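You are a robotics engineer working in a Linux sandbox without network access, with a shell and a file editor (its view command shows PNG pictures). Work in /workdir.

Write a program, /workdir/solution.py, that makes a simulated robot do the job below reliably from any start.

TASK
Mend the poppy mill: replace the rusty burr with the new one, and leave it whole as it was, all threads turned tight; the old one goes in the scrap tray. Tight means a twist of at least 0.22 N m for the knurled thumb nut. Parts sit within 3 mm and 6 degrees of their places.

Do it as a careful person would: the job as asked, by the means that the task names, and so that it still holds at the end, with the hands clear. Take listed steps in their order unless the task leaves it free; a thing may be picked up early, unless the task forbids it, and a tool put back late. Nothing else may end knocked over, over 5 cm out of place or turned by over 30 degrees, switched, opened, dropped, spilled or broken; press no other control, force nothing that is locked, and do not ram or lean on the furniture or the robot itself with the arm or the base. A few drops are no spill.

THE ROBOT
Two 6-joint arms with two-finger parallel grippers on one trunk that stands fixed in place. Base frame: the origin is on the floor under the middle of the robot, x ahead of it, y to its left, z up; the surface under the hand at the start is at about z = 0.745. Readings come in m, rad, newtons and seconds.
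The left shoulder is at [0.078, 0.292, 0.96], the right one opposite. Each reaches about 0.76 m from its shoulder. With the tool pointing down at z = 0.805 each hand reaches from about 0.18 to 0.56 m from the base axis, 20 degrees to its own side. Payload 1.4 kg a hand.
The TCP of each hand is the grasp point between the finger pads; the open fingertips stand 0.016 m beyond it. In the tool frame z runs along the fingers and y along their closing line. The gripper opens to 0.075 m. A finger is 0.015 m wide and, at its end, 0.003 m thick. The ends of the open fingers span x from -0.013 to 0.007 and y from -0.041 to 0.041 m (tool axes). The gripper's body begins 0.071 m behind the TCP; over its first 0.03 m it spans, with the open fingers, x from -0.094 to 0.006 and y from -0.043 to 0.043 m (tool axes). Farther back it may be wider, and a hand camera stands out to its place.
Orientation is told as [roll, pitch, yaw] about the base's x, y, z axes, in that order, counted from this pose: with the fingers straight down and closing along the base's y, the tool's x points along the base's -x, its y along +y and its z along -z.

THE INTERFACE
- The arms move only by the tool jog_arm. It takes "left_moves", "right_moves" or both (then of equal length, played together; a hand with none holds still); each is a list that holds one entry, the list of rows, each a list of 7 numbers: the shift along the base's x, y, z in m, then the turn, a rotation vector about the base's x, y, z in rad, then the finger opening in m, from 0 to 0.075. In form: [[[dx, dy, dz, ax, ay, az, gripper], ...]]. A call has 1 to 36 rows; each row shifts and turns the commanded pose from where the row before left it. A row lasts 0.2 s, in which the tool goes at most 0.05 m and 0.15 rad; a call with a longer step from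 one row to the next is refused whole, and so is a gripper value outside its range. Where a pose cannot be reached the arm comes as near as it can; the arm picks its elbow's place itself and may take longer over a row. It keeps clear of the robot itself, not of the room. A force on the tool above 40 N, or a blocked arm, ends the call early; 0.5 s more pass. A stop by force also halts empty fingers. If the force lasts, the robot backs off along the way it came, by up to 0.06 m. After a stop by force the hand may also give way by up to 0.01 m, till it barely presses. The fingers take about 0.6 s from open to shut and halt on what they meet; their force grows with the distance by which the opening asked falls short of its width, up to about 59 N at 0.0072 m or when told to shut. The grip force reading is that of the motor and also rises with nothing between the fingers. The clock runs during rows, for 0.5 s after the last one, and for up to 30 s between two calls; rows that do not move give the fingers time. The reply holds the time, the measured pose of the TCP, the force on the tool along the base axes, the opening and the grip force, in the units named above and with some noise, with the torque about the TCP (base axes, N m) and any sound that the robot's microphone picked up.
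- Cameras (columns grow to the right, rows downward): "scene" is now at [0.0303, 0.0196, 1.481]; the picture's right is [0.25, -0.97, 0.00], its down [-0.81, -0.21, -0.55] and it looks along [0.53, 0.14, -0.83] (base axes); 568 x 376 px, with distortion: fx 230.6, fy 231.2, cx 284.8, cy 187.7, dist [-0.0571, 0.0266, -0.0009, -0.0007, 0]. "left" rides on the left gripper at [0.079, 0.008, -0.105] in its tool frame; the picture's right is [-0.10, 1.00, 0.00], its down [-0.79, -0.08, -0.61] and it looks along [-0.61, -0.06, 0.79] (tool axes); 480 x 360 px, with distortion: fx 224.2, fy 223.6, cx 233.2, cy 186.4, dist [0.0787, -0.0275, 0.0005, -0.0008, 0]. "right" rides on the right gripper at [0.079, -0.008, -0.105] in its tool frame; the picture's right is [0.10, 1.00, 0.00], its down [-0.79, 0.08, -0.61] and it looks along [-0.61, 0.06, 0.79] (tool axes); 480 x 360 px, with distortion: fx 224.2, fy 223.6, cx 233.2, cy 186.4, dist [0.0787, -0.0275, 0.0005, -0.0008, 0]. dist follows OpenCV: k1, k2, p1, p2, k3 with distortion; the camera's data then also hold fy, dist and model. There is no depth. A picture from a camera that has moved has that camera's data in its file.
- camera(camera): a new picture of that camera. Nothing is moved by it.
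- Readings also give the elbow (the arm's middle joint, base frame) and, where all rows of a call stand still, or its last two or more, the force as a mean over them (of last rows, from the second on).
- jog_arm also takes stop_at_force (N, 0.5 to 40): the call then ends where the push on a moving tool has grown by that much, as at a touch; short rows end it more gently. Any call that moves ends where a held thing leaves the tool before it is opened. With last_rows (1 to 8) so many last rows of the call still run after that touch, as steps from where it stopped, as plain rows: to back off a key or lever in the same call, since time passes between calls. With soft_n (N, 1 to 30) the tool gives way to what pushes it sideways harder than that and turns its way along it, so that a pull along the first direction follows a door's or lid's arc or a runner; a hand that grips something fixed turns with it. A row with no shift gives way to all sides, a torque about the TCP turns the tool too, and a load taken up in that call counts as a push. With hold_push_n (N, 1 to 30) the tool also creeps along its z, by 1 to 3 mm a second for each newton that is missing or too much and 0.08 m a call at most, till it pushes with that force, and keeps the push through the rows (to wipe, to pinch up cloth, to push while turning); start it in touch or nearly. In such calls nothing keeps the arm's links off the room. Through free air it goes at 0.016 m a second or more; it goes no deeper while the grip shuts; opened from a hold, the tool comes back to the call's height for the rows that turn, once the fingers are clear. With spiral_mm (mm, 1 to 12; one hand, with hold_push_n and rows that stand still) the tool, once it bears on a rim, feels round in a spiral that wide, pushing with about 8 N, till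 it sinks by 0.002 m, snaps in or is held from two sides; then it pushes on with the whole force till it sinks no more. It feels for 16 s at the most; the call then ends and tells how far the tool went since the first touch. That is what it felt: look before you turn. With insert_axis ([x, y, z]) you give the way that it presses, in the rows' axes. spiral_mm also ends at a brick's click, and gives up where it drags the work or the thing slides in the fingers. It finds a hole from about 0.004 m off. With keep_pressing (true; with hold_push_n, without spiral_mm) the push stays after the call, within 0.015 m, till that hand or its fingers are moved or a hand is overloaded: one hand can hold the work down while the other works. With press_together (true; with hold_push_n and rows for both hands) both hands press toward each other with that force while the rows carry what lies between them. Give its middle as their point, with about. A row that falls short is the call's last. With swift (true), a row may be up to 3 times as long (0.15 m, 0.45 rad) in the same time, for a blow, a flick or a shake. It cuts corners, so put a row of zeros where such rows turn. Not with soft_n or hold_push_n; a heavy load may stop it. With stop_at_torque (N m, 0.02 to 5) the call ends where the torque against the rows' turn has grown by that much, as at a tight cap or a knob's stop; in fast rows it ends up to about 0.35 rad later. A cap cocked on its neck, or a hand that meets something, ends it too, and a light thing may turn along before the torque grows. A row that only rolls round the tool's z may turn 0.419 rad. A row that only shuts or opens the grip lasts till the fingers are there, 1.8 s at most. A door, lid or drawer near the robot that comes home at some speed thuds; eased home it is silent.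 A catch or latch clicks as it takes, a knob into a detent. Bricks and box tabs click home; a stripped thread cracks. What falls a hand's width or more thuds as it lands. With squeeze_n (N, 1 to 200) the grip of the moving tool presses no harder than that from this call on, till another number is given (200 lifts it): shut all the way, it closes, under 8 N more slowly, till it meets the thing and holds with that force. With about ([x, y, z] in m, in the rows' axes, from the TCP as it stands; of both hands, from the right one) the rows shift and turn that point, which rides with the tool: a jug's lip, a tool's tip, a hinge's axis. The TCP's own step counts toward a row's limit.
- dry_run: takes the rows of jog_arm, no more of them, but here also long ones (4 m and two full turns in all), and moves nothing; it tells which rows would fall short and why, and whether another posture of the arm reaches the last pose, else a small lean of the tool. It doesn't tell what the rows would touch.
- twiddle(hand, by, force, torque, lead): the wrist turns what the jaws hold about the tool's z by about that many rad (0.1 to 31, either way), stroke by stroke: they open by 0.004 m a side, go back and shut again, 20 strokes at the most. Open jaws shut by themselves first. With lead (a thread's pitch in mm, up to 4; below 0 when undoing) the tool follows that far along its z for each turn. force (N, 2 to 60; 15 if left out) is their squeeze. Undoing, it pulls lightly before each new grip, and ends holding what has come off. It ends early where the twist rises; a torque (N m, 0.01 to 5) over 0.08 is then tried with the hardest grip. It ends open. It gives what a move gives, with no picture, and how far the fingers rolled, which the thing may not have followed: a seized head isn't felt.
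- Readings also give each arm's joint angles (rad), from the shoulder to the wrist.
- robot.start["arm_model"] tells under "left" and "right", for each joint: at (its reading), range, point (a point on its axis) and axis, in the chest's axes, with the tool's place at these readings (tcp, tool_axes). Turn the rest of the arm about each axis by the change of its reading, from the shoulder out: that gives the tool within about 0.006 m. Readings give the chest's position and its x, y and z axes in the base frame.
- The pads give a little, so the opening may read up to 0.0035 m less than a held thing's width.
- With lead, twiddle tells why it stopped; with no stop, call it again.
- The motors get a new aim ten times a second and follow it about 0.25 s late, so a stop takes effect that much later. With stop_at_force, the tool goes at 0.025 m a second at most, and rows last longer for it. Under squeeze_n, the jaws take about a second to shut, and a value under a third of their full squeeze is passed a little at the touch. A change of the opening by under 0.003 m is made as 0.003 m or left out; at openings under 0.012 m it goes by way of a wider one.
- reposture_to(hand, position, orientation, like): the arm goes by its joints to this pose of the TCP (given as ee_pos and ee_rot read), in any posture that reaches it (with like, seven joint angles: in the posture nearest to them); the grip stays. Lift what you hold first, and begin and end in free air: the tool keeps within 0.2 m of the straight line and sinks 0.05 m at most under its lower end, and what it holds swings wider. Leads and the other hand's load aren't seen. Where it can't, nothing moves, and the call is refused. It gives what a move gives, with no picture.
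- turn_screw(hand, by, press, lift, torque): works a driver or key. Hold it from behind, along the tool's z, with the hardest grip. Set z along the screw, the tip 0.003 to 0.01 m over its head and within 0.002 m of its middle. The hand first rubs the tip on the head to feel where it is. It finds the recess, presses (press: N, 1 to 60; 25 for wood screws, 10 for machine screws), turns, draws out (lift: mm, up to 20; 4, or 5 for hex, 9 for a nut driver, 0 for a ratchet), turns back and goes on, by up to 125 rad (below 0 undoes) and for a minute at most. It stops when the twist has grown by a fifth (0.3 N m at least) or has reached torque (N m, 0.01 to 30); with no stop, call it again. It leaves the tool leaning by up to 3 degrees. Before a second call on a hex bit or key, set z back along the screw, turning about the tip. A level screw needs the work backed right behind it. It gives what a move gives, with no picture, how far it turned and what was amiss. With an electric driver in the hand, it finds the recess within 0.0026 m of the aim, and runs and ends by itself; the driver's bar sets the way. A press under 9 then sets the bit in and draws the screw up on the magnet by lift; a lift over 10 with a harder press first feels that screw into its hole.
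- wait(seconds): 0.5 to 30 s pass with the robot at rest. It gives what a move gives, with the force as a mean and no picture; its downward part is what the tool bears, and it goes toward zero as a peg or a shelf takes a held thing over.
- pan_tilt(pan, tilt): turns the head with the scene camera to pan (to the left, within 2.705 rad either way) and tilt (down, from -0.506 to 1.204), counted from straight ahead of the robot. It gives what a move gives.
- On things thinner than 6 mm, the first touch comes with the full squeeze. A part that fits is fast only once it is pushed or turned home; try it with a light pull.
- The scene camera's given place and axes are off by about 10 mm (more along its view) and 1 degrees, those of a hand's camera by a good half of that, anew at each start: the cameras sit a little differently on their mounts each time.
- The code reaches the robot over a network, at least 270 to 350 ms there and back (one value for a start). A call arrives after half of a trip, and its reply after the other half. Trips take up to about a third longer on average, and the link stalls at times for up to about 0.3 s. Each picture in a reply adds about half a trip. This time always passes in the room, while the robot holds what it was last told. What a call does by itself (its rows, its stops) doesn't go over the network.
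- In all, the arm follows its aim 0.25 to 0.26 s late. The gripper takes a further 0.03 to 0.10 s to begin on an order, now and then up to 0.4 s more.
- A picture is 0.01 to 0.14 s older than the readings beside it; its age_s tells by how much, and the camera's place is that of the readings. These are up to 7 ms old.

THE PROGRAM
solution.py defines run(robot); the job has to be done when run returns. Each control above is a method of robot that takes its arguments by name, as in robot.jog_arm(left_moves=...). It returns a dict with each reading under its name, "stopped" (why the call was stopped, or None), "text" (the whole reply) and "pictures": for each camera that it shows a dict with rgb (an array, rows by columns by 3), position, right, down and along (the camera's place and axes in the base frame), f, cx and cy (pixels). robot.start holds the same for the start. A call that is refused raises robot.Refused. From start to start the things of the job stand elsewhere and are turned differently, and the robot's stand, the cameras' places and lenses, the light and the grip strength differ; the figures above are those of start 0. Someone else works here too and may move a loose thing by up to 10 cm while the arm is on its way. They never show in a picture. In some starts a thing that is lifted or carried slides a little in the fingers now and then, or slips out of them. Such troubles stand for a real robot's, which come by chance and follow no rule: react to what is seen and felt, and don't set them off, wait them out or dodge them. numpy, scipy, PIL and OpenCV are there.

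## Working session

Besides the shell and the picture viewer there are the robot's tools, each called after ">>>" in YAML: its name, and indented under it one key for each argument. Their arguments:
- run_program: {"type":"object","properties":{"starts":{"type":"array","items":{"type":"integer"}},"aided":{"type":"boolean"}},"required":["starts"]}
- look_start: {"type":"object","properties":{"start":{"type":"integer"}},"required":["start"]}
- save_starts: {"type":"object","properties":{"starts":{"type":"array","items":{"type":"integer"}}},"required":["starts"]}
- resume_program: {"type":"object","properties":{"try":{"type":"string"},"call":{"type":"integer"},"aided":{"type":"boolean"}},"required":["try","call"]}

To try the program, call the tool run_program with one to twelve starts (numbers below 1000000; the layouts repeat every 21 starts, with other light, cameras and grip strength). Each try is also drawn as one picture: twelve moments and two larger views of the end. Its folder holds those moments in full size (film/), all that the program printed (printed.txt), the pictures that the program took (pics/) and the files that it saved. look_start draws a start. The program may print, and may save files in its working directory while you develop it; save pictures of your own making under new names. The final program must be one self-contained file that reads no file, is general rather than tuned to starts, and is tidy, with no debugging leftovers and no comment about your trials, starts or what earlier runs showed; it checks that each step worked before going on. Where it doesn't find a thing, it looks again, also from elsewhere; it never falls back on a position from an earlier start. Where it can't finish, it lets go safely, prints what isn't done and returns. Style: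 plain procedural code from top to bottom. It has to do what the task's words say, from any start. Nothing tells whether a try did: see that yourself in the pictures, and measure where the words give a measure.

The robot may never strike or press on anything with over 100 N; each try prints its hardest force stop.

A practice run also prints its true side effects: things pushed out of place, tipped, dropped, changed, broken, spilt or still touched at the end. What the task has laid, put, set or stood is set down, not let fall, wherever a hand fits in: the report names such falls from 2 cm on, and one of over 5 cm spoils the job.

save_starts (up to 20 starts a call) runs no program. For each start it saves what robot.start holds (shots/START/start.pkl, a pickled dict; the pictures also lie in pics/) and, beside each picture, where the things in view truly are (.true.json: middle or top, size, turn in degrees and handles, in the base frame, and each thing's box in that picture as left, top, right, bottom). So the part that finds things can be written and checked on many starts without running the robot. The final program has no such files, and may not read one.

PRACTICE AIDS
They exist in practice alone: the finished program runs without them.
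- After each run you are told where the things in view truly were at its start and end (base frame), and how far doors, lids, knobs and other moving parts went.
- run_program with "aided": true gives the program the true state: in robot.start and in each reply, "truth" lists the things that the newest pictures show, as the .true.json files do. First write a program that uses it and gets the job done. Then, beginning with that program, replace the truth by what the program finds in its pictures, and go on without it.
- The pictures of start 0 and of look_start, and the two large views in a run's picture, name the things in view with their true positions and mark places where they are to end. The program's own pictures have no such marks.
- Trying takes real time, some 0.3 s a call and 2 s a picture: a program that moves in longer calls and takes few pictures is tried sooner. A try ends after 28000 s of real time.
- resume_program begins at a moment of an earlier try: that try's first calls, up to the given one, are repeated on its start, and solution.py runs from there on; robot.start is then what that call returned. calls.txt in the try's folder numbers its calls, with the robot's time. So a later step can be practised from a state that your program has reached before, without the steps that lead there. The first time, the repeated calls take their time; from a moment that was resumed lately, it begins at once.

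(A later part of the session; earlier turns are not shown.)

```bash
cd /workdir && export OMP_NUM_THREADS=1 && cat mock.py | cut -c1-240
```

```text
"""kinematic mock: planning over layouts"""
import sys,dev,pickle,numpy as np,time,traceback
from lay import LAY
from types import SimpleNamespace as NS
def layout(k,rng,jitter):
    T=LAY[k]; g=lambda n,d:(np.array(T[n]['centre'][:2]),np.radians(T[n]['yaw'])) if n in T else (np.array(d),0.)
    L=dict(foot=g('poppy mill foot',0),new=g('new burr',[.53,.35]),tray=g('scrap tray',[.57,-.09]))
    return {n:(p+rng.uniform(-jitter,jitter,2),y+rng.uniform(-jitter,jitter)*10) for n,(p,y) in L.items()}
def mock(k,seed,jitter=.01,verbose=False):
    sol=dev.load(); W=sol.world; rng=np.random.default_rng(seed*100+k); L=layout(k,rng,jitter); out=[]; n=[0]; step=['']; UP=sol.UP
    class R: start=pickle.load(open(f'/workdir/shots/{k}/start.pkl','rb')); Refused=dev.Refused
    sol.set_up(R); bias=np.r_[rng.normal(0,.012,2),0]; true={}
    def note(*a):
        s=step[0]+': '+' '.join(map(str,a))
        if not out or out[-1].split('@')[0]!=s.split('@')[0]: out.append(s)
    def check(arm,p,Rr):
        hand=p+np.r_[sol.BODY,sol.both_fingers(sol.subdivide(np.r_[sol.FINGER,sol.FINGER_ROOT],3)[0],arm.width)]@Rr.T
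        pts=hand
        if arm.part: pts=np.r_[hand,p+(arm.hold_p+np.concatenate([sol.cone_points(m,b) for m,b in sol.cones(arm.part)])@arm.hold_R.T)@Rr.T]
        real=hand-bias
        if (real[real[:,2]<.115,0]<.148).any(): note('stand','@',(p*1000).round())
        if hand[:,2].min()<.0005: note('table','@',(hand[:,2].min()*1000).round(1))
        if W.board is None: return
        for t in W.things:
            if t.place!='table' or np.linalg.norm((t.p-p)[:2])<(.02 if t is not W.foot else .008): continue
            s=sol.mill_shape() if t is W.foot else t
            cyl=np.array([[*(s.p+s.R@m)[:2],max(b[0],b[2]),s.p[2]+b[3]] for m,b in sol.cones(s)]); c=sol.clearance(pts,cyl)
            if c<.002: note('hits',t.name,'@',round(c*1000),(p*1000).round())
        if W.crank_yaw is not None and W.hopper.place=='mill':
            s=sol.mill_shape(); m,b=s.extras[-1]; c=sol.clearance(hand,np.array([[*(s.p+m)[:2],b[0],b[3]]]))
            if c<.002: note('hits knob','@',round(c*1000))
        other=W.right if arm is W.left else W.left; d=np.linalg.norm(other.p-p)
        if d<.25: note('near other hand','@',round(d*1000))
    def drive(arm,path,push=0,free=True,**o):
        n[0]+=1+len(path)*.2+.1
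        if len(path)>35: note('long',len(path))
        for q in path:
            if (q<arm.low-.0).any() or (q>arm.high+.04*(np.arange(6)==2)).any(): note('range','@',q.round(2).tolist())
            for s in(.5,1): p,Rr,_=sol.true_pose(arm,arm.q+s*(q-arm.q)); check(arm,p,Rr)
            sol.set_joints(arm,q); arm.width=arm.part.width if arm.part else (arm.opening or arm.width)
        arm.load=arm.part.weight if arm.part and push<=0 else 0; sol.set_joints(arm,arm.q); arm.command=arm.q; return np.zeros(6)
    def nudge(arm,p,*a,**k): n[0]+=2.5; sol.set_joints(arm,sol.joints_for(arm,p,arm.R,arm.q)[0])
    def fingers(arm,g):
        n[0]+=1.8; arm.opening=min(g,.075); arm.width=arm.opening
        if not g:
            t=min((t for t in W.things[2:] if t.p is not None),key=lambda t:np.linalg.norm(t.p+t.grip*UP-arm.p)); arm.width=t.width
    def head(things):
        for nme,(p,y) in L.items():
            t=getattr(W,nme); true[t.name]=(np.r_[p,.006*(nme=='new')]+bias,y); t.p=true[t.name][0]+np.r_[rng.normal(0,.006,2),0]*(nme!='foot')
        true['hopper']=(None,L['foot'][1]+rng.uniform(-.05,.05))
        for a in(W.left,W.right): a.errors=a.errors+rng.normal(size=33)*sol.ERROR_SPREAD*.6*(np.arange(33)<18); a.errors[18:21]=bias; a.errors[20]=sol.true_pose(a,a.q)[0][2]*0; sol.set_joints(a,a.q)
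    def sight(arm,view,t,reach=0):
        if t is not W.foot: t.p=true[t.name][0]+np.r_[rng.normal(0,.0015,2),0]
        v=NS(focus=np.array([224,224]),centre=np.array([233,186]),dist=np.zeros(5)); sol.place_view(arm,v); uv=sol.pixels(v,t.p[None]+.01*UP)[0]
        if not(10<uv[0]<470 and 10<uv[1]<350): note('not in view',t.name,'@',uv.round())
        return True
    def yaw(view,t,span):
        if t.name in true and t.place!='hand' and t is not W.foot: t.R=sol.turn((sol.yaw_of(t.R)+sol.wrap(true[t.name][1]+rng.normal(0,.02)-sol.yaw_of(t.R),2*np.pi if t.extras else np.pi))*UP)
        return .5
    release=sol.release
    def rel(arm,place,p):
        t=arm.part; release(arm,place,p); true[t.name]=(p+np.r_[rng.normal(0,.003,2),0],sol.yaw_of(t.R)+rng.normal(0,.02))
        if verbose: print('   ',t.name,place,(p*1000).round(),'yaw',round(np.degrees(sol.yaw_of(arm.R))),'rel',round(np.degrees(sol.wrap(sol.yaw_of(arm.R)-sol.bearing(arm,p)))),'lean',round(np.degrees(np.arcsin(arm.R[:,2]@sol.heading(sol.ya
        if place=='table' and step[0].startswith('putting on'): relays.append(t.name[:3])
    def creep(arm,change,way): n[0]+=1.2; drive(arm,[arm.q+change]); return way
    def drop(seat,yaw):
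        a=W.left
        for e in(14,-14,0):
            if sol.joints_for(a,*sol.held_pose(a,W.foot.p+(seat+.014)*UP,yaw+e*sol.DEG))[1]>0 or not e: sol.try_on_pins(seat,yaw+e*sol.DEG)
            else: note('no room for turn',e)
    def look(arm): n[0]+=.6; return NS()
    relays=[]; sol.LOAD_SAG=sol.LOAD_SAG*0
    vars(sol).update(drive=drive,creep=creep,rock=lambda a,p:None,drop_onto_pins=drop,nudge=nudge,set_fingers=fingers,press=lambda a,p:None,find_from_head=head,sight=sight,measure_yaw=yaw,look=look,sight_held=lambda a,v:True,calibrate_camer
        twist=lambda a:.5*(W.nut.p[2]<=W.nut.seat+1e-6))
    ok=True; t0=time.time()
    for f,parts,words in sol.plan():
        step[0]=words
        try: f(*parts)
        except sol.Trouble as e: out.append(f'FAIL {words}: {e} '+' < '.join(x.name for x in traceback.extract_tb(e.__traceback__)[:0:-1])); ok=False; break
    return ok,f'{k}/{seed} mill {(L["foot"][0]*1000).round()} {"ok" if ok else "FAILED"} t={n[0]:.0f} cpu={time.time()-t0:.0f} relays={relays}'+''.join('\n      '+s for s in out)
if __name__=='__main__':
    if sys.argv[1]=='v': print(mock(int(sys.argv[2]),int(sys.argv[3]),verbose=True)[1])
    else:
        from multiprocessing import Pool
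        with Pool(2) as P:
            res=P.starmap(mock,[(k,s) for s in range(int(sys.argv[1]),int(sys.argv[2])) for k in range(20)])
        for ok,t in res:
            if '\n' in t or len(sys.argv)>3: print(t)
        print(sum(ok for ok,_ in res),'of',len(res))
```

```bash
cd /workdir && export OMP_NUM_THREADS=1 && python - <<'E'
s=open('mock.py').read()
s=s.replace("""    ok=True; t0=time.time()
""","""    ok=True; t0=time.time(); W.body_margin=0.
    if os.environ.get('FLIP'):
        put=sol.put_on
        def put2(part):
            if part is W.nut:
                a=W.left; yaw,lean=sol.mill_attitude(part); sol.fetch(part,yaw,lean); sol.thread_on(part,yaw); step[0]='flip'; sol.roll_nut_over(); step[0]='nut again'
            put(part)
        sol.put_on=put2
""").replace("import sys,dev","import os,sys,dev")
open('mock.py','w').write(s)
E
FLIP=1 timeout 570 python mock.py 0 2 2>&1 | grep -v "flip: table" | tail -60
```

```text
0/0 mill [444. 160.] ok t=880 cpu=13 relays=['new']
1/0 mill [456. 180.] ok t=883 cpu=12 relays=['new']
2/0 mill [304. 129.] ok t=883 cpu=16 relays=['new']
3/0 mill [478. 225.] ok t=884 cpu=14 relays=['new']
4/0 mill [465.  70.] ok t=938 cpu=17 relays=['new']
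5/0 mill [510. 140.] ok t=931 cpu=14 relays=['new']
      putting on the hopper: no room for turn 14
6/0 mill [474. 159.] ok t=885 cpu=12 relays=['new']
7/0 mill [383.  69.] ok t=882 cpu=12 relays=['new']
8/0 mill [447.  31.] ok t=939 cpu=19 relays=['new']
9/0 mill [476.  44.] ok t=940 cpu=13 relays=['new']
10/0 mill [488. 122.] ok t=938 cpu=14 relays=['new']
      putting on the hopper: not in view mill @ [224.   2.]
11/0 mill [446. 112.] ok t=879 cpu=13 relays=['new']
12/0 mill [435. -25.] ok t=945 cpu=15 relays=['new']
      taking off the nut: not in view mill @ [225.   8.]
      turning the nut tight: not in view mill @ [225.   8.]
13/0 mill [446. 191.] ok t=886 cpu=12 relays=['new']
14/0 mill [497. 181.] ok t=903 cpu=11 relays=['new']
15/0 mill [474.  71.] ok t=944 cpu=14 relays=['new']
16/0 mill [454. 111.] ok t=896 cpu=12 relays=['new', 'hop']
      putting on the hopper: no room for turn 14
17/0 mill [529. 166.] ok t=933 cpu=13 relays=['new']
18/0 mill [440. 159.] ok t=882 cpu=11 relays=['new']
19/0 mill [464. 159.] ok t=879 cpu=13 relays=['new']
0/1 mill [448. 167.] ok t=903 cpu=13 relays=['new']
1/1 mill [465. 168.] ok t=883 cpu=11 relays=['new']
2/1 mill [302. 135.] FAILED t=602 cpu=12 relays=['new']
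      FAIL putting on the nut: there is no way to turn the nut over first < roll_nut_over < put2
3/1 mill [482. 224.] ok t=892 cpu=10 relays=['new']
      putting on the hopper: no room for turn -14
4/1 mill [463.  74.] ok t=939 cpu=12 relays=['new']
5/1 mill [507. 144.] ok t=934 cpu=12 relays=['new']
6/1 mill [483. 153.] ok t=884 cpu=11 relays=['new']
7/1 mill [383.  61.] FAILED t=605 cpu=11 relays=['new']
      FAIL putting on the nut: there is no way to turn the nut over first < roll_nut_over < put2
8/1 mill [457.  24.] ok t=946 cpu=12 relays=['new']
9/1 mill [470.  55.] ok t=943 cpu=14 relays=['new']
10/1 mill [488. 128.] ok t=940 cpu=12 relays=['new']
      putting on the hopper: not in view mill @ [224.  -0.]
11/1 mill [446. 105.] ok t=880 cpu=12 relays=['new']
12/1 mill [432. -27.] ok t=977 cpu=17 relays=['new']
13/1 mill [430. 177.] ok t=881 cpu=14 relays=['new']
14/1 mill [495. 177.] ok t=887 cpu=13 relays=['new']
15/1 mill [474.  67.] ok t=935 cpu=11 relays=['new']
16/1 mill [446. 120.] FAILED t=606 cpu=12 relays=['new']
      FAIL putting on the nut: there is no way to turn the nut over first < roll_nut_over < put2
17/1 mill [530. 166.] ok t=931 cpu=12 relays=['new']
18/1 mill [451. 164.] ok t=879 cpu=9 relays=['new']
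19/1 mill [475. 155.] ok t=886 cpu=13 relays=['new']
37 of 40
```

```bash
cd /workdir && export OMP_NUM_THREADS=1 && cat > /tmp/e9.py <<'E'
import sys; sys.path.insert(0,'/workdir')
from ed import *
rep('''    spot, yaw = first(((spot, yaw) for spot, yaw in parking(arm, nut, nut.p)
                       if len(list(attitudes(arm, nut, spot, [(yaw, forth), (yaw, back)]))) == 2), "turn the nut over")
''','''    spot, yaw = first(((spot, yaw) for spot in free_spots(nut, nut.p) for yaw, _ in sideways(arm, spot, [0])
                       if all(any(attitudes(arm, nut, spot, [(yaw, lean)])) for lean in (back, forth, held_lean(arm)))),
                      "turn the nut over")
''')
E
python /tmp/e9.py; for k in 2 7 16; do FLIP=1 python mock.py v $k 1 | tail -9 | cut -c1-150; done;  ./go.sh "resume=('041_start38',409),spy=True,main=lambda sol,r:(sol.recover(),sol.run(r))"
```

```text
    hopper mill [328. 157.  68.] yaw -71 rel -43 lean -1 [0.67, 0.3, 1.95, 0.85, 1.61, -0.57]
    collar mill [328. 157. 116.] yaw 67 rel 95 lean -20 [0.23, 0.15, 2.11, 0.88, 1.25, 1.38]
    nut table [320. -20.   0.] yaw -146 rel -95 lean -21 [1.2, 0.84, 1.53, 0.8, 1.95, -1.34]
    nut table [321. -26.   0.] yaw -146 rel -95 lean -43 [1.31, 1.07, 1.26, 1.05, 2.3, -1.13]
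    nut table [325. -23.   0.] yaw -146 rel -95 lean -39 [1.28, 1.03, 1.33, 0.96, 2.24, -1.19]
    nut mill [328. 157. 136.] yaw 67 rel 95 lean -20 [0.23, 0.12, 2.07, 0.96, 1.25, 1.38]
    cap mill [328. 157. 143.] yaw 67 rel 95 lean -20 [0.23, 0.11, 2.05, 0.99, 1.25, 1.38]
2/1 mill [302. 135.] ok t=891 cpu=15 relays=['new']
      flip: table @ -0.2
    hopper mill [376.  81.  68.] yaw -103 rel -68 lean -1 [0.72, 0.64, 1.46, 1.04, 1.59, -1.04]
    collar mill [376.  81. 116.] yaw 60 rel 95 lean -20 [0.36, 0.56, 1.56, 1.05, 1.21, 1.44]
    nut table [300. 240.   0.] yaw 71 rel 85 lean -20 [-0.09, 0.49, 2.28, 0.5, 1.23, 1.17]
    nut table [303. 239.   0.] yaw 71 rel 85 lean -43 [-0.23, 0.77, 2.05, 0.76, 0.93, 0.9]
    nut table [302. 235.   0.] yaw 71 rel 86 lean -39 [-0.2, 0.73, 2.11, 0.67, 0.97, 0.97]
    nut mill [376.  81. 136.] yaw 60 rel 95 lean -20 [0.36, 0.54, 1.51, 1.12, 1.21, 1.44]
    cap mill [376.  81. 143.] yaw 60 rel 95 lean -20 [0.36, 0.53, 1.49, 1.15, 1.21, 1.44]
7/1 mill [383.  61.] ok t=886 cpu=17 relays=['new']
      flip: table @ -0.2
    hopper mill [447. 136.  68.] yaw -81 rel -58 lean 7 [0.45, 0.68, 1.38, 0.98, 1.5, -0.92]
    collar mill [447. 136. 116.] yaw 72 rel 95 lean -20 [0.17, 0.66, 1.41, 1.09, 1.24, 1.46]
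    nut table [300. 100.   0.] yaw -110 rel -70 lean -20 [0.96, 0.75, 1.79, 0.8, 1.87, -0.88]
    nut table [296. 100.   0.] yaw -110 rel -70 lean -43 [1.07, 1.05, 1.44, 1.19, 2.11, -0.65]
    nut table [298. 105.   0.] yaw -110 rel -70 lean -39 [1.05, 0.99, 1.53, 1.08, 2.08, -0.7]
    nut mill [447. 136. 136.] yaw 72 rel 95 lean -20 [0.17, 0.64, 1.36, 1.16, 1.24, 1.46]
    cap mill [447. 136. 143.] yaw 72 rel 95 lean -20 [0.17, 0.63, 1.34, 1.19, 1.24, 1.46]
16/1 mill [446. 120.] ok t=898 cpu=14 relays=['new']
      flip: table @ -0.2
```

>>> resume_program:
  try: "041_start38"
  call: 409
  aided: true

```text
start 38: the program ran to its end; ended at 1354 s after 428 calls; force stops 0; side effects: none; picture: runs/043_start38/film.png
truly, at the start (base frame, m): poppy mill foot middle [0.522, 0.173, 0.821], turned -101.0 degrees; new burr middle [0.563, 0.379, 0.757], turned -42.0 degrees; dark runner middle [0.522, 0.173, 0.809], turned -101.0 degrees; brass hopper middle [0.522, 0.173, 0.837], turned -101.0 degrees; mill crank middle [0.516, 0.14, 0.868], turned -101.0 degrees; thrust collar middle [0.522, 0.173, 0.867], turned -101.0 degrees; knurled thumb nut middle [0.522, 0.173, 0.88], turned -101.0 degrees; axle cap middle [0.522, 0.173, 0.896], turned -101.0 degrees; rusty burr middle [0.522, 0.173, 0.793], turned -101.0 degrees; scrap top [0.564, -0.051, 0.749], turned -115.0 degrees; serviette middle [0.594, -0.363, 0.766], its own corners [[0.562, -0.341, 0.746], [0.571, -0.447, 0.746], [0.684, -0.363, 0.757], [0.584, -0.266, 0.746]], 22% lying open; scrap tray middle [0.564, -0.051, 0.756], turned -115.0 degrees
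truly, at the end (base frame, m): poppy mill foot middle [0.522, 0.173, 0.821], turned -101.0 degrees; new burr middle [0.522, 0.174, 0.793], turned -100.0 degrees; dark runner middle [0.522, 0.174, 0.809], turned -100.0 degrees; brass hopper middle [0.522, 0.174, 0.837], turned -102.0 degrees; mill crank middle [0.514, 0.141, 0.868], turned -104.0 degrees; thrust collar middle [0.522, 0.174, 0.867], turned -114.0 degrees; knurled thumb nut middle [0.522, 0.173, 0.88], turned -42.0 degrees; axle cap middle [0.522, 0.173, 0.896], turned -101.0 degrees; rusty burr middle [0.566, -0.052, 0.755], turned -167.0 degrees; scrap top [0.564, -0.051, 0.749], turned -115.0 degrees; spares board middle [0.576, 0.382, 0.75], turned -58.0 degrees; serviette middle [0.594, -0.363, 0.766], its own corners [[0.562, -0.341, 0.746], [0.571, -0.447, 0.746], [0.684, -0.363, 0.757], [0.584, -0.266, 0.746]], 22% lying open
664 Trouble: the nut was upside down.
837 The mill is mended and the rusty burr is in the scrap tray.
calls 837 t 1353.5 real 1637
```

```bash
cd /workdir && grep -n "> slide_home nut" runs/043_start38/log.txt | head -3; a=$(grep -m1 "> roll_nut_over" runs/043_start38/log.txt | cut -d' ' -f1); awk -v a=$a '$1>=a-6 && $1<=680' runs/043_start38/log.txt | cut -c1-190; grep -c "drive push -1 " runs/043_start38/log.txt; grep "spares board" -o runs/034_start17/log.txt | head -1; python -c "
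from lay import LAY
print(LAY[17].get('spares board'))"
```

```text
266:617 964 > slide_home nut 0.136
367:690 1090 > slide_home nut 0.136
616 961 creep [0. 0. 0. -6. -0. 0.] p=[2.4 -1.9 171.9] yaw=93 w=34.8
616 961 nudge miss [-0.1 0.4 1.2]
617 964 drive push 2.5 p=[1.1 -0.9 147.5] yaw=93 w=34.8 miss [-0. 1. -10.7] z=134.9 F=-1.0
617 964 > slide_home nut 0.136
618 965 drive push 3 p=[0.2 -0.1 139.4] yaw=94 w=34.8 miss [0.3 0.1 -8.8] z=126.7 F=2.6
619 966 drive push 8 p=[0.2 0.1 138.4] yaw=94 w=34.8 miss [-0. 0.2 -1.] z=125.7 F=6.0
620 966 spy nut [0.2 0.3 132.7] yaw=0.9 tilt=[0.9 -0.3] ERR=[0.2 0.3 -2.3] true 155,179 mill yaw -101.0
621 969 drive p=[0.3 -0.9 161.3] yaw=94 w=34.8 miss [0.6 -0.8 -11.6] z=148.6 
622 970 drive push -3 p=[0.6 -1.9 167.2] yaw=94 w=34.8 miss [0.7 -1.7 -6.5] z=154.5 F=0.4
622 970 > roll_nut_over
622 970 > set_down left [360. 160. 0.] -2.094
623 978 drive p=[-161.1 -24.6 20.4] yaw=-120 w=34.8 miss [-5.7 3.4 -4.3] z=7.7 
624 979 drive push 2.5 p=[-153.3 -30.1 11.5] yaw=-120 w=34.8 miss [1.9 -2. -0.6] z=-1.2 F=3.7
625 980 drive push 7 p=[-154.6 -30.6 11.2] yaw=-120 w=34.8 miss [-1.3 -0.5 -0.3] z=-1.5 F=5.7
626 980 spy nut [-154.8 -30.7 5.5] yaw=147.4 tilt=[0.1 0.7] ERR=[0.2 -2.7 -1.5] true -59,179 mill yaw -101.0
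627 982 fingers 0.0 p=[-153.6 -29.8 11.5] yaw=-120 w=34.8
628 983 fingers 0.057 p=[-153.9 -29.9 11.4] yaw=-120 w=56.8
629 985 drive p=[-154.4 -29.9 40.5] yaw=-120 w=56.8 miss [-0.5 -0. -2.9] 
629 985 > find_on_table left nut
630 985 table True share=0.82 n=66 d=[0.7 -0.8 0.][-0. 0.1 0.] sweep=0.46 | nut [-154.2 -31.4 7.] yaw=147.3 ERR=[0.8 -3.4 -0.] true -59,180
631 989 drive p=[-157. -33.5 19.7] yaw=-120 w=56.8 miss [-2.9 -2.1 -0.8] 
631 989 > reach_down left [361. 157. 10.] 0.002
632 990 drive p=[-149.7 -34.5 14.5] yaw=-120 w=56.8 miss [1.6 -2.3 -1.] 
633 992 creep [0. 0. 0. 8. 11. 0.] p=[-150.1 -34.9 14.5] yaw=-120 w=56.8
634 993 creep [0. 0. 0. 7. 14. 0.] p=[-151.5 -32.8 13.6] yaw=-121 w=56.8
635 994 creep [0. -6. 0. 4. 0. 0.] p=[-153.4 -32.1 14.] yaw=-121 w=56.8
636 995 creep [0. -5. 0. -4. 0. 0.] p=[-152. -32.4 13.9] yaw=-121 w=56.8
637 996 creep [0. -5. 0. 0. 0. 0.] p=[-151.3 -32.8 13.6] yaw=-121 w=56.8
638 997 creep [0. -6. 0. 5. 0. 0.] p=[-151.9 -32.5 13.8] yaw=-121 w=56.8
638 997 nudge miss [-0.6 -0.3 -1.7]
639 998 creep [0. 10. 0. 0. 0. 0.] p=[-153.2 -32. 13.3] yaw=-121 w=56.8
640 999 creep [0. 8. 0. 0. 0. 0.] p=[-155.1 -31.3 9.9] yaw=-121 w=56.8
641 1001 fingers 0.0 p=[-155.6 -31.3 9.9] yaw=-121 w=34.5
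641 1001 grasp True w=34.5
642 1002 drive p=[-156. -30.7 31.2] yaw=-120 w=34.5 miss [-1.7 0.6 -4.] z=21.4 
643 1007 drive p=[-154.2 -30.5 35.1] yaw=-120 w=34.5 miss [0. 0.9 -0.3] z=34.3 
644 1009 drive push 2.5 p=[-155. -30.7 19.9] yaw=-120 w=34.5 miss [-1. 0.8 3.] z=19.1 F=7.3
645 1010 drive push 5 p=[-155.7 -30.1 19.9] yaw=-120 w=34.5 miss [-0.6 0.6 0.] z=19.1 F=5.9
646 1010 spy nut [-154.2 -27.6 20.1] yaw=133.5 tilt=[-28. -49.3] ERR=[-2.2 -5.6 0.1] true -35,99 mill yaw -101.0
647 1012 fingers 0.0 p=[-154.6 -29.4 20.3] yaw=-120 w=34.5
648 1014 fingers 0.057 p=[-155. -28.7 20.7] yaw=-120 w=56.5
649 1018 drive p=[-155.4 -26.9 29.] yaw=-120 w=56.5 miss [-2.2 -1.1 -1.5] 
649 1018 > reach_down left [362. 162. 20.] 0.002
650 1020 drive p=[-149.7 -27.6 24.6] yaw=-120 w=56.5 miss [0.7 -1.1 -0.9] 
650 1020 nudge miss [0.7 -1.1 -0.9]
651 1021 creep [0. 12. 0. 0. 0. 0.] p=[-151.8 -27.8 22.3] yaw=-120 w=56.5
652 1022 creep [0. 5. 0. 0. 0. 0.] p=[-152.9 -27.7 20.4] yaw=-120 w=56.5
653 1023 fingers 0.0 p=[-153.2 -28. 20.] yaw=-120 w=35.0
653 1023 grasp True w=35.0
654 1025 drive p=[-156.7 -25.4 39.7] yaw=-120 w=35.0 miss [-3.3 0.2 -5.4] z=19.8 
655 1030 drive p=[-153.7 -25.3 45.7] yaw=-120 w=35.0 miss [-0.6 0.5 0.2] z=38.6 
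656 1032 drive push 2.5 p=[-152.4 -27.4 12.2] yaw=-120 w=35.0 miss [0.6 -1.6 2.3] z=5.0 F=7.2
657 1033 drive push 5 p=[-152.1 -27.9 11.3] yaw=-120 w=35.0 miss [0.4 -0.5 -0.9] z=4.0 F=6.0
658 1033 spy nut [-146. -17.6 5.5] yaw=97.0 tilt=[-28.2 -48.3] ERR=[3. 2.4 -6.5] true 6,13 mill yaw -101.0
659 1035 fingers 0.0 p=[-151.6 -27.6 11.5] yaw=-120 w=35.0
660 1036 fingers 0.057 p=[-151.6 -27.6 11.6] yaw=-120 w=57.0
661 1038 drive p=[-157.2 -23.7 44.5] yaw=-120 w=57.0 miss [-5.5 3.9 -7.1] 
661 1038 > find_on_table left nut
662 1038 table False sweep=0.39 | nut [-152.1 -27.9 7.] yaw=96.7 ERR=[-2.1 -5.9 -0.] true 7,0
663 1043 drive p=[-253.3 41.5 206.8] yaw=-25 w=74.8 miss [-1.4 -0.4 -3.2] 
664 1043 table True share=0.97 n=71 d=[4.9 4.3 1.][-0. -0.2 0.1] sweep=0.90 | nut [-148.5 -24. 7.] yaw=96.7 ERR=[1.5 -2. -0.] true 7,0
664 1043 EXC Trouble('the nut was upside down')
664 PRINT Trouble: the nut was upside down.
664 1043 > recover
664 1043 > empty_hand left
665 1045 fingers 0.0748 p=[-253.2 40.8 206.2] yaw=-25 w=74.8
666 1047 drive p=[-278.1 280.4 215.6] yaw=35 w=74.8 miss [-2.5 -1.5 -4.4] 
667 1052 > empty_hand right
668 1054 fingers 0.0748 p=[-268.8 -665.9 218.4] yaw=-35 w=74.8
669 1055 drive p=[-276.9 -656.5 220.4] yaw=-34 w=74.8 miss [-1.3 1.6 0.4] 
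670 1060 > find_mill
671 1063 drive p=[-108.5 42.7 221.7] yaw=-15 w=74.8 miss [-1.3 -2.6 1.7] 
671 1063 > find_on_table left mill
672 1063 mill True share=0.80 n=189 d=[-0.6 -1.3 0.][-0.2 0.2 -0.1] sweep=0.81 | 
672 1063 yaw 0.29648635836694265 hopper [0. 0. 91.5] yaw=-100.2 ERR=[0. -1. -0.5] true -101,0
672 1063 > put_on nut
672 1063 > fetch nut 1.679 -0.349
672 1063 > pick_up left nut 
673 1068 drive p=[-151.1 -22.7 43.2] yaw=71 w=74.8 miss [-2.7 1.3 -0.8] 
673 1068 > find_on_table left nut
674 1068 table True share=0.89 n=66 d=[-0.1 0.7 1.4][0.1 -0. -0.] sweep=0.65 | nut [-148.5 -23.4 7.] yaw=96.7 ERR=[1.5 -1.4 -0.] true 7,0
674 1068 > reach_down left [367. 165. 12.] 0.005
675 1070 drive p=[-145.8 -23.2 18.4] yaw=71 w=57.0 miss [-0.2 0.6 1.4] 
676 1071 creep [0. 5. 0. -6. -0. 0.] p=[-145.6 -23.1 17.4] yaw=71 w=57.0
676 1071 nudge miss [-0. 0.7 0.4]
677 1072 creep [0. 16. 0. 0. 0. 0.] p=[-147.6 -22.8 14.8] yaw=71 w=57.0
678 1073 creep [0. 8. 0. 0. 0. 0.] p=[-149.7 -22.5 11.8] yaw=71 w=57.0
679 1075 fingers 0.0 p=[-149.8 -23.3 11.9] yaw=71 w=34.3
679 1075 grasp True w=34.3
680 1076 drive p=[-151.2 -22.9 25.2] yaw=71 w=34.3 miss [-1.2 0.2 -1.3] z=13.3 
680 1076 > thread_on nut 1.679
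17
{'name': 'spares board', 'centre': [0.576, 0.382, 0.75], 'size': [0.11, 0.11, 0.01], 'yaw': -58.0, 'tilt': 0, 'foot_top_z': [0.745, 0.755], 'box': [268, 177, 302, 220]}
```

```bash
cd /workdir && awk '$1>=425 && $1<=617' runs/043_start38/log.txt | grep -e "mill True" -e "held" -e "push 2.5" -e "nudge" | sed 's/share=\([0-9.]*\) n=[0-9]* d=[^ ]* [^ ]* [^ ]* [^ ]* [^ ]* /\1 /; s/yaw=[-0-9.]* //; s/w=34.. //' | cut -c1-150 | head -70
```

```text
429 724 held True 0.76 hold [-4.1 -0.1 11.6] lean -19.7
429 724 mill True 0.74 sweep=0.88 | nut [0.1 29.9 180.3] tilt=[-1.5 -0.5] ERR=[0.1 -2.1 -0.7] true 153,178
431 727 held True 0.76 hold [-4.1 -0.1 11.6] lean -19.7
431 727 mill True 0.98 sweep=0.90 | nut [0. 3.8 165.1] tilt=[0.2 0.] ERR=[0. -2.2 -0.9] true 153,179
435 732 nudge miss [-0. 0.2 -0.4]
436 734 drive push 2.5 p=[-1. 0.4 163.9] miss [0.3 0.2 6.] z=151.6 F=2.3
437 736 drive push 2.5 p=[-1.2 0.1 163.8] miss [0.6 -0.3 7.] z=151.5 F=3.6
439 738 held True 0.72 hold [-4.1 -0.1 11.6] lean -19.7
439 738 mill True 1.00 sweep=0.90 | nut [-2.9 -0.7 158.8] tilt=[2. 2.] ERR=[0.1 -1.7 -0.2] true 153,178
446 746 nudge miss [0.1 0.1 3.3]
447 748 drive push 2.5 p=[-1.2 0.1 163.8] miss [0.1 -0.2 6.] z=151.5 F=3.9
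448 750 drive push 2.5 p=[-1.1 0.3 163.8] miss [0.9 0.2 7.1] z=151.5 F=3.0
450 751 held True 0.84 hold [-4.1 -0.1 11.6] lean -19.7
450 751 mill True 1.00 sweep=0.90 | nut [-1.6 -0.8 158.7] tilt=[1.5 0.4] ERR=[0.4 -1.8 -0.3] true 154,179
457 760 nudge miss [-0.3 0.7 1.]
458 762 drive push 2.5 p=[0.8 0.7 163.9] miss [0.6 0. 6.] z=151.6 F=3.1
459 764 drive push 2.5 p=[1. 0.8 163.9] miss [1. 0.1 7.1] z=151.6 F=3.0
461 766 held True 0.80 hold [-4.1 -0.1 11.6] lean -19.7
461 766 mill True 1.00 sweep=0.89 | nut [-0.2 0.7 158.6] tilt=[1.1 -0.2] ERR=[-0.2 -1.3 -0.4] true 154,179
468 774 nudge miss [-0.2 0.5 1.9]
469 776 drive push 2.5 p=[-0.5 1.8 163.4] miss [0.1 -0.2 5.5] z=151.0 F=3.3
470 778 drive push 2.5 p=[-0.3 1.7 163.5] miss [1. -0.1 7.2] z=151.1 F=3.2
472 780 held True 0.78 hold [-4.1 -0.1 11.6] lean -19.7
472 780 mill True 1.00 sweep=0.89 | nut [-1.2 1.2 158.6] tilt=[1.4 -0.5] ERR=[-0.2 -1.8 -0.4] true 154,179
479 788 nudge miss [0.2 -0.2 0.]
480 790 drive push 2.5 p=[-1.6 1.2 163.5] miss [0.1 -0.1 5.6] z=151.2 F=3.1
481 792 drive push 2.5 p=[-1.3 1.2 163.5] miss [1.1 -0. 7.1] z=151.2 F=2.6
483 794 held True 0.78 hold [-4.1 -0.1 11.6] lean -19.7
483 794 mill True 1.00 sweep=0.91 | nut [-2. 0.2 160.6] tilt=[1.8 0.] ERR=[0. -1.8 -0.4] true 154,179
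487 798 nudge miss [-0.1 0.2 -2.2]
488 800 drive push 2.5 p=[-2.2 0.3 163.9] miss [0.3 0. 5.9] z=151.5 F=2.9
489 802 drive push 2.5 p=[-2. 0.2 163.9] miss [1.1 -0.2 7.1] z=151.6 F=3.0
491 804 held True 0.80 hold [-4.1 -0.1 11.6] lean -19.7
491 804 mill True 1.00 sweep=0.91 | nut [-2. -0.2 160.9] tilt=[2.4 0.2] ERR=[-0. -1.2 -1.1] true 154,178
496 810 nudge miss [-0.1 0.1 0.9]
497 812 drive push 2.5 p=[-1.6 -1.3 164.1] miss [0.5 0.1 6.2] z=151.7 F=3.0
498 814 drive push 2.5 p=[-1.6 -1.1 164.] miss [0.9 0.1 7.1] z=151.7 F=2.2
500 816 held True 0.78 hold [-4.1 -0.1 11.6] lean -19.7
500 816 mill True 1.00 sweep=0.91 | nut [-2. -1.8 158.6] tilt=[1.5 -0.4] ERR=[0. -1.8 -0.4] true 154,179
507 824 nudge miss [-0.1 -0.1 0.7]
508 826 drive push 2.5 p=[-1.4 -1.5 163.8] miss [-0.9 0.1 5.9] z=151.5 F=2.5
509 828 drive push 2.5 p=[-1.6 -1.6 163.6] miss [0.6 -0.1 6.9] z=151.3 F=2.4
511 829 held True 0.78 hold [-4.1 -0.1 11.6] lean -19.7
511 829 mill True 1.00 sweep=0.92 | nut [-2.2 -1.9 158.8] tilt=[1.8 -0.4] ERR=[-0.2 -1.9 -0.2] true 154,179
518 838 nudge miss [0.2 0.1 0.7]
519 838 held True 0.70 hold [-4.1 -0.1 11.6] lean -19.7
519 838 mill True 1.00 sweep=0.91 | nut [3.3 -0. 165.3] tilt=[-0.3 -1.2] ERR=[0.3 -2. -0.7] true 154,178
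519 838 nudge miss [0.1 0.1 0.3]
520 841 drive push 2.5 p=[3. 0.2 163.6] miss [1. 0.3 5.7] z=151.3 F=2.2
521 842 drive push 2.5 p=[3. 0.4 163.4] miss [0.8 0.1 6.8] z=151.1 F=3.5
523 844 held True 0.82 hold [-4.1 -0.1 11.6] lean -19.7
523 844 mill True 1.00 sweep=0.91 | nut [2.1 -0.2 158.5] tilt=[1.1 -1.1] ERR=[0.1 -1.2 -0.5] true 154,179
527 849 nudge miss [-0.3 -0.2 -2.3]
528 851 drive push 2.5 p=[1.1 1.8 163.7] miss [-0.2 0.1 5.7] z=151.4 F=4.2
529 853 drive push 2.5 p=[1.3 1.7 163.7] miss [1. -0.2 7.1] z=151.3 F=3.5
531 854 held True 0.80 hold [-4.1 -0.1 11.6] lean -19.7
531 854 mill True 1.00 sweep=0.91 | nut [1. 1.2 158.7] tilt=[1. -1.5] ERR=[0. -1.8 -0.3] true 154,178
536 861 nudge miss [-0.6 1.3 -0.9]
537 863 drive push 2.5 p=[-0.3 4.4 163.6] miss [0.3 0.2 5.7] z=151.3 F=2.0
538 864 drive push 2.5 p=[-0.2 4.2 163.5] miss [0.9 -0.3 7.] z=151.2 F=2.7
540 866 held True 0.86 hold [-4.1 -0.1 11.6] lean -19.7
540 866 mill True 1.00 sweep=0.91 | nut [-1.1 3.9 159.5] tilt=[1.1 -2.9] ERR=[-0.1 -1.1 -0.5] true 154,177
547 875 nudge miss [-2. -1. 2.7]
548 877 drive push 2.5 p=[-3.8 2.2 163.7] miss [0.5 0.1 5.8] z=151.4 F=2.6
549 879 drive push 2.5 p=[-4.1 2.1 163.4] miss [0.6 -0.1 6.8] z=151.1 F=4.4
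551 880 held True 0.74 hold [-4.1 -0.1 11.6] lean -19.7
551 880 mill True 1.00 sweep=0.91 | nut [-3.9 1.6 158.6] tilt=[1.5 -1.8] ERR=[0.1 -1.4 -0.4] true 154,178
558 889 nudge miss [0.5 -0.3 2.4]
559 891 drive push 2.5 p=[-3. 1.5 163.7] miss [0.4 -0.1 5.8] z=151.3 F=4.6
560 893 drive push 2.5 p=[-3. 1.4 163.7] miss [0.9 -0.2 7.1] z=151.4 F=4.1
```

```bash
cd /workdir && ./go.sh "resume=('041_start33',209),spy=True,until=8"
```

```text
(no output)
```

>>> resume_program:
  try: "041_start33"
  call: 209
  aided: true

```text
start 33: the program ran to its end; ended at 441 s after 33 calls; force stops 0; side effects: none; picture: runs/044_start33/film.png
truly, at the start (base frame, m): poppy mill foot middle [0.44, -0.034, 0.821], turned -52.0 degrees; new burr middle [0.54, 0.156, 0.757], turned -119.0 degrees; dark runner middle [0.44, -0.034, 0.809], turned -52.0 degrees; brass hopper middle [0.44, -0.034, 0.837], turned -52.0 degrees; mill crank middle [0.461, -0.06, 0.868], turned -52.0 degrees; thrust collar middle [0.44, -0.034, 0.867], turned -52.0 degrees; knurled thumb nut middle [0.44, -0.034, 0.88], turned -52.0 degrees; axle cap middle [0.44, -0.034, 0.896], turned -52.0 degrees; rusty burr middle [0.44, -0.034, 0.793], turned -52.0 degrees; scrap top [0.558, -0.236, 0.749], turned -73.0 degrees; scrap tray middle [0.558, -0.236, 0.756], turned -73.0 degrees; spares board middle [0.527, 0.182, 0.75], turned -99.0 degrees
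truly, at the end (base frame, m): poppy mill foot middle [0.442, -0.033, 0.821], turned -52.0 degrees; new burr middle [0.54, 0.156, 0.757], turned -119.0 degrees; dark runner middle [0.262, 0.229, 0.755], turned -45.0 degrees; brass hopper middle [0.328, 0.158, 0.769], turned 2.0 degrees; mill crank middle [0.362, 0.159, 0.8], turned 2.0 degrees; thrust collar middle [0.289, 0.078, 0.751], turned -64.0 degrees; knurled thumb nut middle [0.315, 0.0, 0.752], turned 21.0 degrees; axle cap middle [0.35, 0.061, 0.753], turned -67.0 degrees; rusty burr middle [0.559, -0.239, 0.755], turned 178.0 degrees; scrap top [0.558, -0.236, 0.749], turned -73.0 degrees; serviette middle [0.544, -0.513, 0.766], its own corners [[0.512, -0.491, 0.746], [0.52, -0.598, 0.746], [0.634, -0.513, 0.757], [0.534, -0.416, 0.746]], 22% lying open; blue shorts middle [0.589, 0.525, 0.78], its own corners (two of the hem, then the upper outer ends) [[0.548, 0.533, 0.746], [0.56, 0.434, 0.746], [0.671, 0.424, 0.75], [0.702, 0.553, 0.748]], the middle of its top edge [0.618, 0.461, 0.746], 18% lying open; scrap tray middle [0.558, -0.236, 0.756], turned -73.0 degrees
End before step 8
calls 242 t 440.4 real 105
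```

```bash
cd /workdir && grep -v creep runs/044_start33/log.txt | cut -c1-170; cat tr.py
```

```text
209 383 === step 7
209 383 > scrap_rusty_burr
210 389 drive p=[-179.2 508.8 222.9] yaw=35 w=74.5 miss [4.5 3.4 2.9] 
210 389 > calibrate right rusty burr 0.090 
211 392 drive p=[-186.4 -151.3 120.4] yaw=34 w=75.1 miss [-3.7 -0.9 -4.6] 
212 392 camera True share=0.99 n=90 d=[-5.2 1.2 7.2][0.6 -0.2 -0.2] [85.1 -8.4 -121.3]
213 392 table True share=0.88 n=91 d=[19.5 -0.3 -6.4][0.2 0.4 -0.4] sweep=0.82 | rusty burr [-160.1 -127.2 6.] yaw=-88.1 ERR=[-3.1 4.8 -0.] true -86,0
214 397 drive p=[-162.8 -174.7 88.5] yaw=64 w=75.1 miss [-4.2 -2.3 -1.5] 
215 397 table True share=0.87 n=91 d=[0.5 1.8 1.][0.4 0.4 -0.] sweep=0.91 | rusty burr [-159.8 -126.7 6.] yaw=-88.1 ERR=[-2.8 5.3 -0.] true -86,0
216 401 drive p=[-2. -227.6 115.3] yaw=8 w=75.1 miss [-3.3 -4.1 -4.7] 
216 401 > find_on_table right scrap tray
217 401 table True share=0.77 n=106 d=[-0.5 -5. -3.6][-0.2 1.3 -4.3] sweep=0.87 | scrap tray [116.1 -199.6 11.] yaw=15.7 ERR=[0.1 3.4 -0.] true -73,0
217 401 > pick_up right rusty burr 
218 406 drive p=[-157.6 -123.7 43.7] yaw=104 w=75.1 miss [2.1 3.1 1.7] 
218 406 > find_on_table right rusty burr
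219 406 table True share=0.86 n=90 d=[-3.3 0.8 -0.1][-0.1 0. -0.1] sweep=0.87 | rusty burr [-161.4 -126.2 6.] yaw=-88.1 ERR=[-4.4 5.8 -0.] true -86,0
219 406 yaw 0.7452445328235626 rusty burr [-161.4 -126.2 6.] yaw=-86.3 ERR=[-4.4 5.8 -0.] true -86,0
219 406 > reach_down right [262. -162. 12.] 0.005
220 408 drive p=[-158.7 -124.4 16.4] yaw=104 w=75.1 miss [-1. -0.1 -0.1] 
220 408 nudge miss [-1. -0.1 -0.1]
223 412 fingers 0.0 p=[-162.5 -126.7 10.6] yaw=104 w=52.6
223 412 grasp True w=52.6
224 414 drive p=[-157.5 -124.1 27.8] yaw=104 w=52.6 miss [5.9 3.1 2.9] z=17.2 
225 414 held True share=1.00 n=68 d=[-0.4 0.7 -0.9][0. -0.1 -0.] hold [3.7 0.2 10.8] lean 23.7
226 420 drive p=[118. -200.6 56.2] yaw=7 w=52.6 miss [2.8 -0.6 -0.2] z=44.8 
226 420 > find_on_table right scrap tray
227 420 table True share=0.92 n=84 d=[-2.4 2.7 -4.4][-0. 0. 0.3] sweep=0.85 | scrap tray [115.1 -199.1 11.] yaw=15.8 ERR=[-0.9 3.9 -0.] true -73,0
228 422 drive p=[117.5 -199.7 33.4] yaw=8 w=52.6 miss [3.3 -0.3 6.] z=22.0 
234 428 nudge miss [1. -0.6 1.1]
234 428 > set_down right [539. -235. 4.] 0.135
235 430 drive push 2.5 p=[116.2 -199.3 17.2] yaw=8 w=52.6 miss [0.1 -0.2 0.3] z=5.8 F=3.0
236 431 drive push 7 p=[115.9 -200.7 17.] yaw=8 w=52.6 miss [-0.2 -1.4 -0.2] z=5.5 F=3.9
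237 431 spy rusty burr [116.9 -200.4 11.5] yaw=177.4 tilt=[-0.1 -0.1] ERR=[-0.1 5.6 1.5] true 178,1 mill yaw -52.0
238 433 fingers 0.0 p=[116.4 -200.2 17.9] yaw=8 w=52.6
239 434 fingers 0.075 p=[116.5 -200. 18.1] yaw=8 w=74.5
240 436 drive p=[118.9 -199.8 51.2] yaw=8 w=74.5 miss [2.4 0.2 2.7] 
240 436 > find_on_table right rusty burr
241 436 table True share=0.89 n=90 d=[-0.9 0.4 3.1][0.3 -0.5 -0.4] sweep=0.73 | rusty burr [115.5 -200.1 10.] yaw=177.4 ERR=[-1.5 5.9 -0.] true 178,0
242 440 drive p=[-186. -434. 221.1] yaw=-34 w=74.5 miss [-2.2 0.6 1.1] 
End before step 8
import sys,dev,numpy as np
recs=dev.records(dev.folder(sys.argv[1])); a,b=int(sys.argv[2]),int(sys.argv[3]); names=sys.argv[4].split(',') if len(sys.argv)>4 else []
for i,(k,kw,r) in enumerate(recs):
    if a<=i<=b:
        if r.get('pictures'):
            print(i,k,[(t['name'][-8:],np.round(np.array(t['centre'])*1000-[0,0,745],1).tolist(),t['yaw'],t['tilt']) for t in r.get('truth',[]) if 'centre' in t and any(n in t['name'] for n in names)])
        elif 'left_width' in r: print(i,k,'F',r['left_wrist_force'],'T',r['left_ft_torque'],'w',r['left_width'],r['left_grasp_force'],r.get('heard'), r['stopped'])
```

```bash
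cd /workdir && export OMP_NUM_THREADS=1 && python - <<'E'
import dev,numpy as np,cv2
from mont import mont
R=dev.records('runs/044_start33'); ims=[]
for i,(k,kw,r) in enumerate(R):
    if r.get('pictures'):
        print(209+i,k,[(t['centre'],t['yaw']) for t in r.get('truth',[]) if t['name']=='poppy mill foot'])
        if 209+i in(213,215,217,219): ims.append(list(dev.unpack(r)['pictures'].values())[0]['rgb'][...,::-1])
    elif 'right_width' in r and 209+i<219: print(209+i,r['right_ee_pos'],r['right_wrist_force'],r['right_joint angles'],r['right_elbow'])
cv2.imwrite('v/a.png',np.vstack([np.hstack(ims[:2]),np.hstack(ims[2:])]))
E
```

```text
209 start [([0.44, -0.034, 0.821], -52.0)]
210 [0.2397, -0.4693, 0.9789] [-0.1, 0.8, 0.1] [-0.744, -0.052, 0.0, 1.868, 1.196, 1.552, -0.14] [0.0641, -0.304, 1.224]
211 [0.2375, -0.1867, 0.8783] [-0.2, -1.1, 1.9] [0.572, -0.143, 0.0, 2.358, 0.763, 1.571, -0.023] [0.045, -0.3101, 1.2212]
212 camera [([0.442, -0.033, 0.821], -52.0)]
213 camera [([0.442, -0.033, 0.821], -52.0)]
214 [0.2803, -0.2145, 0.8398] [-0.2, 0.1, 2.7] [0.269, -0.134, 0.0, 2.543, 0.431, 1.244, -0.787] [0.0451, -0.304, 1.2219]
215 camera [([0.442, -0.033, 0.821], -52.0)]
216 [0.4423, -0.2648, 0.8703] [-0.9, -0.1, 0.9] [0.087, 0.346, 0.0, 1.862, 0.579, 1.548, -0.04] [0.1692, -0.2909, 1.208]
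217 camera [([0.442, -0.033, 0.821], -52.0)]
218 [0.2901, -0.1631, 0.7968] [0.6, 0.4, 3.0] [0.426, 0.211, 0.0, 2.386, 0.457, 1.141, -1.363] [0.1289, -0.2691, 1.2181]
219 camera [([0.442, -0.033, 0.821], -52.0)]
225 camera [([0.442, -0.033, 0.821], -52.0)]
227 camera [([0.442, -0.033, 0.821], -52.0)]
237 spy [([0.442, -0.033, 0.821], -52.0)]
241 camera [([0.442, -0.033, 0.821], -52.0)]
```

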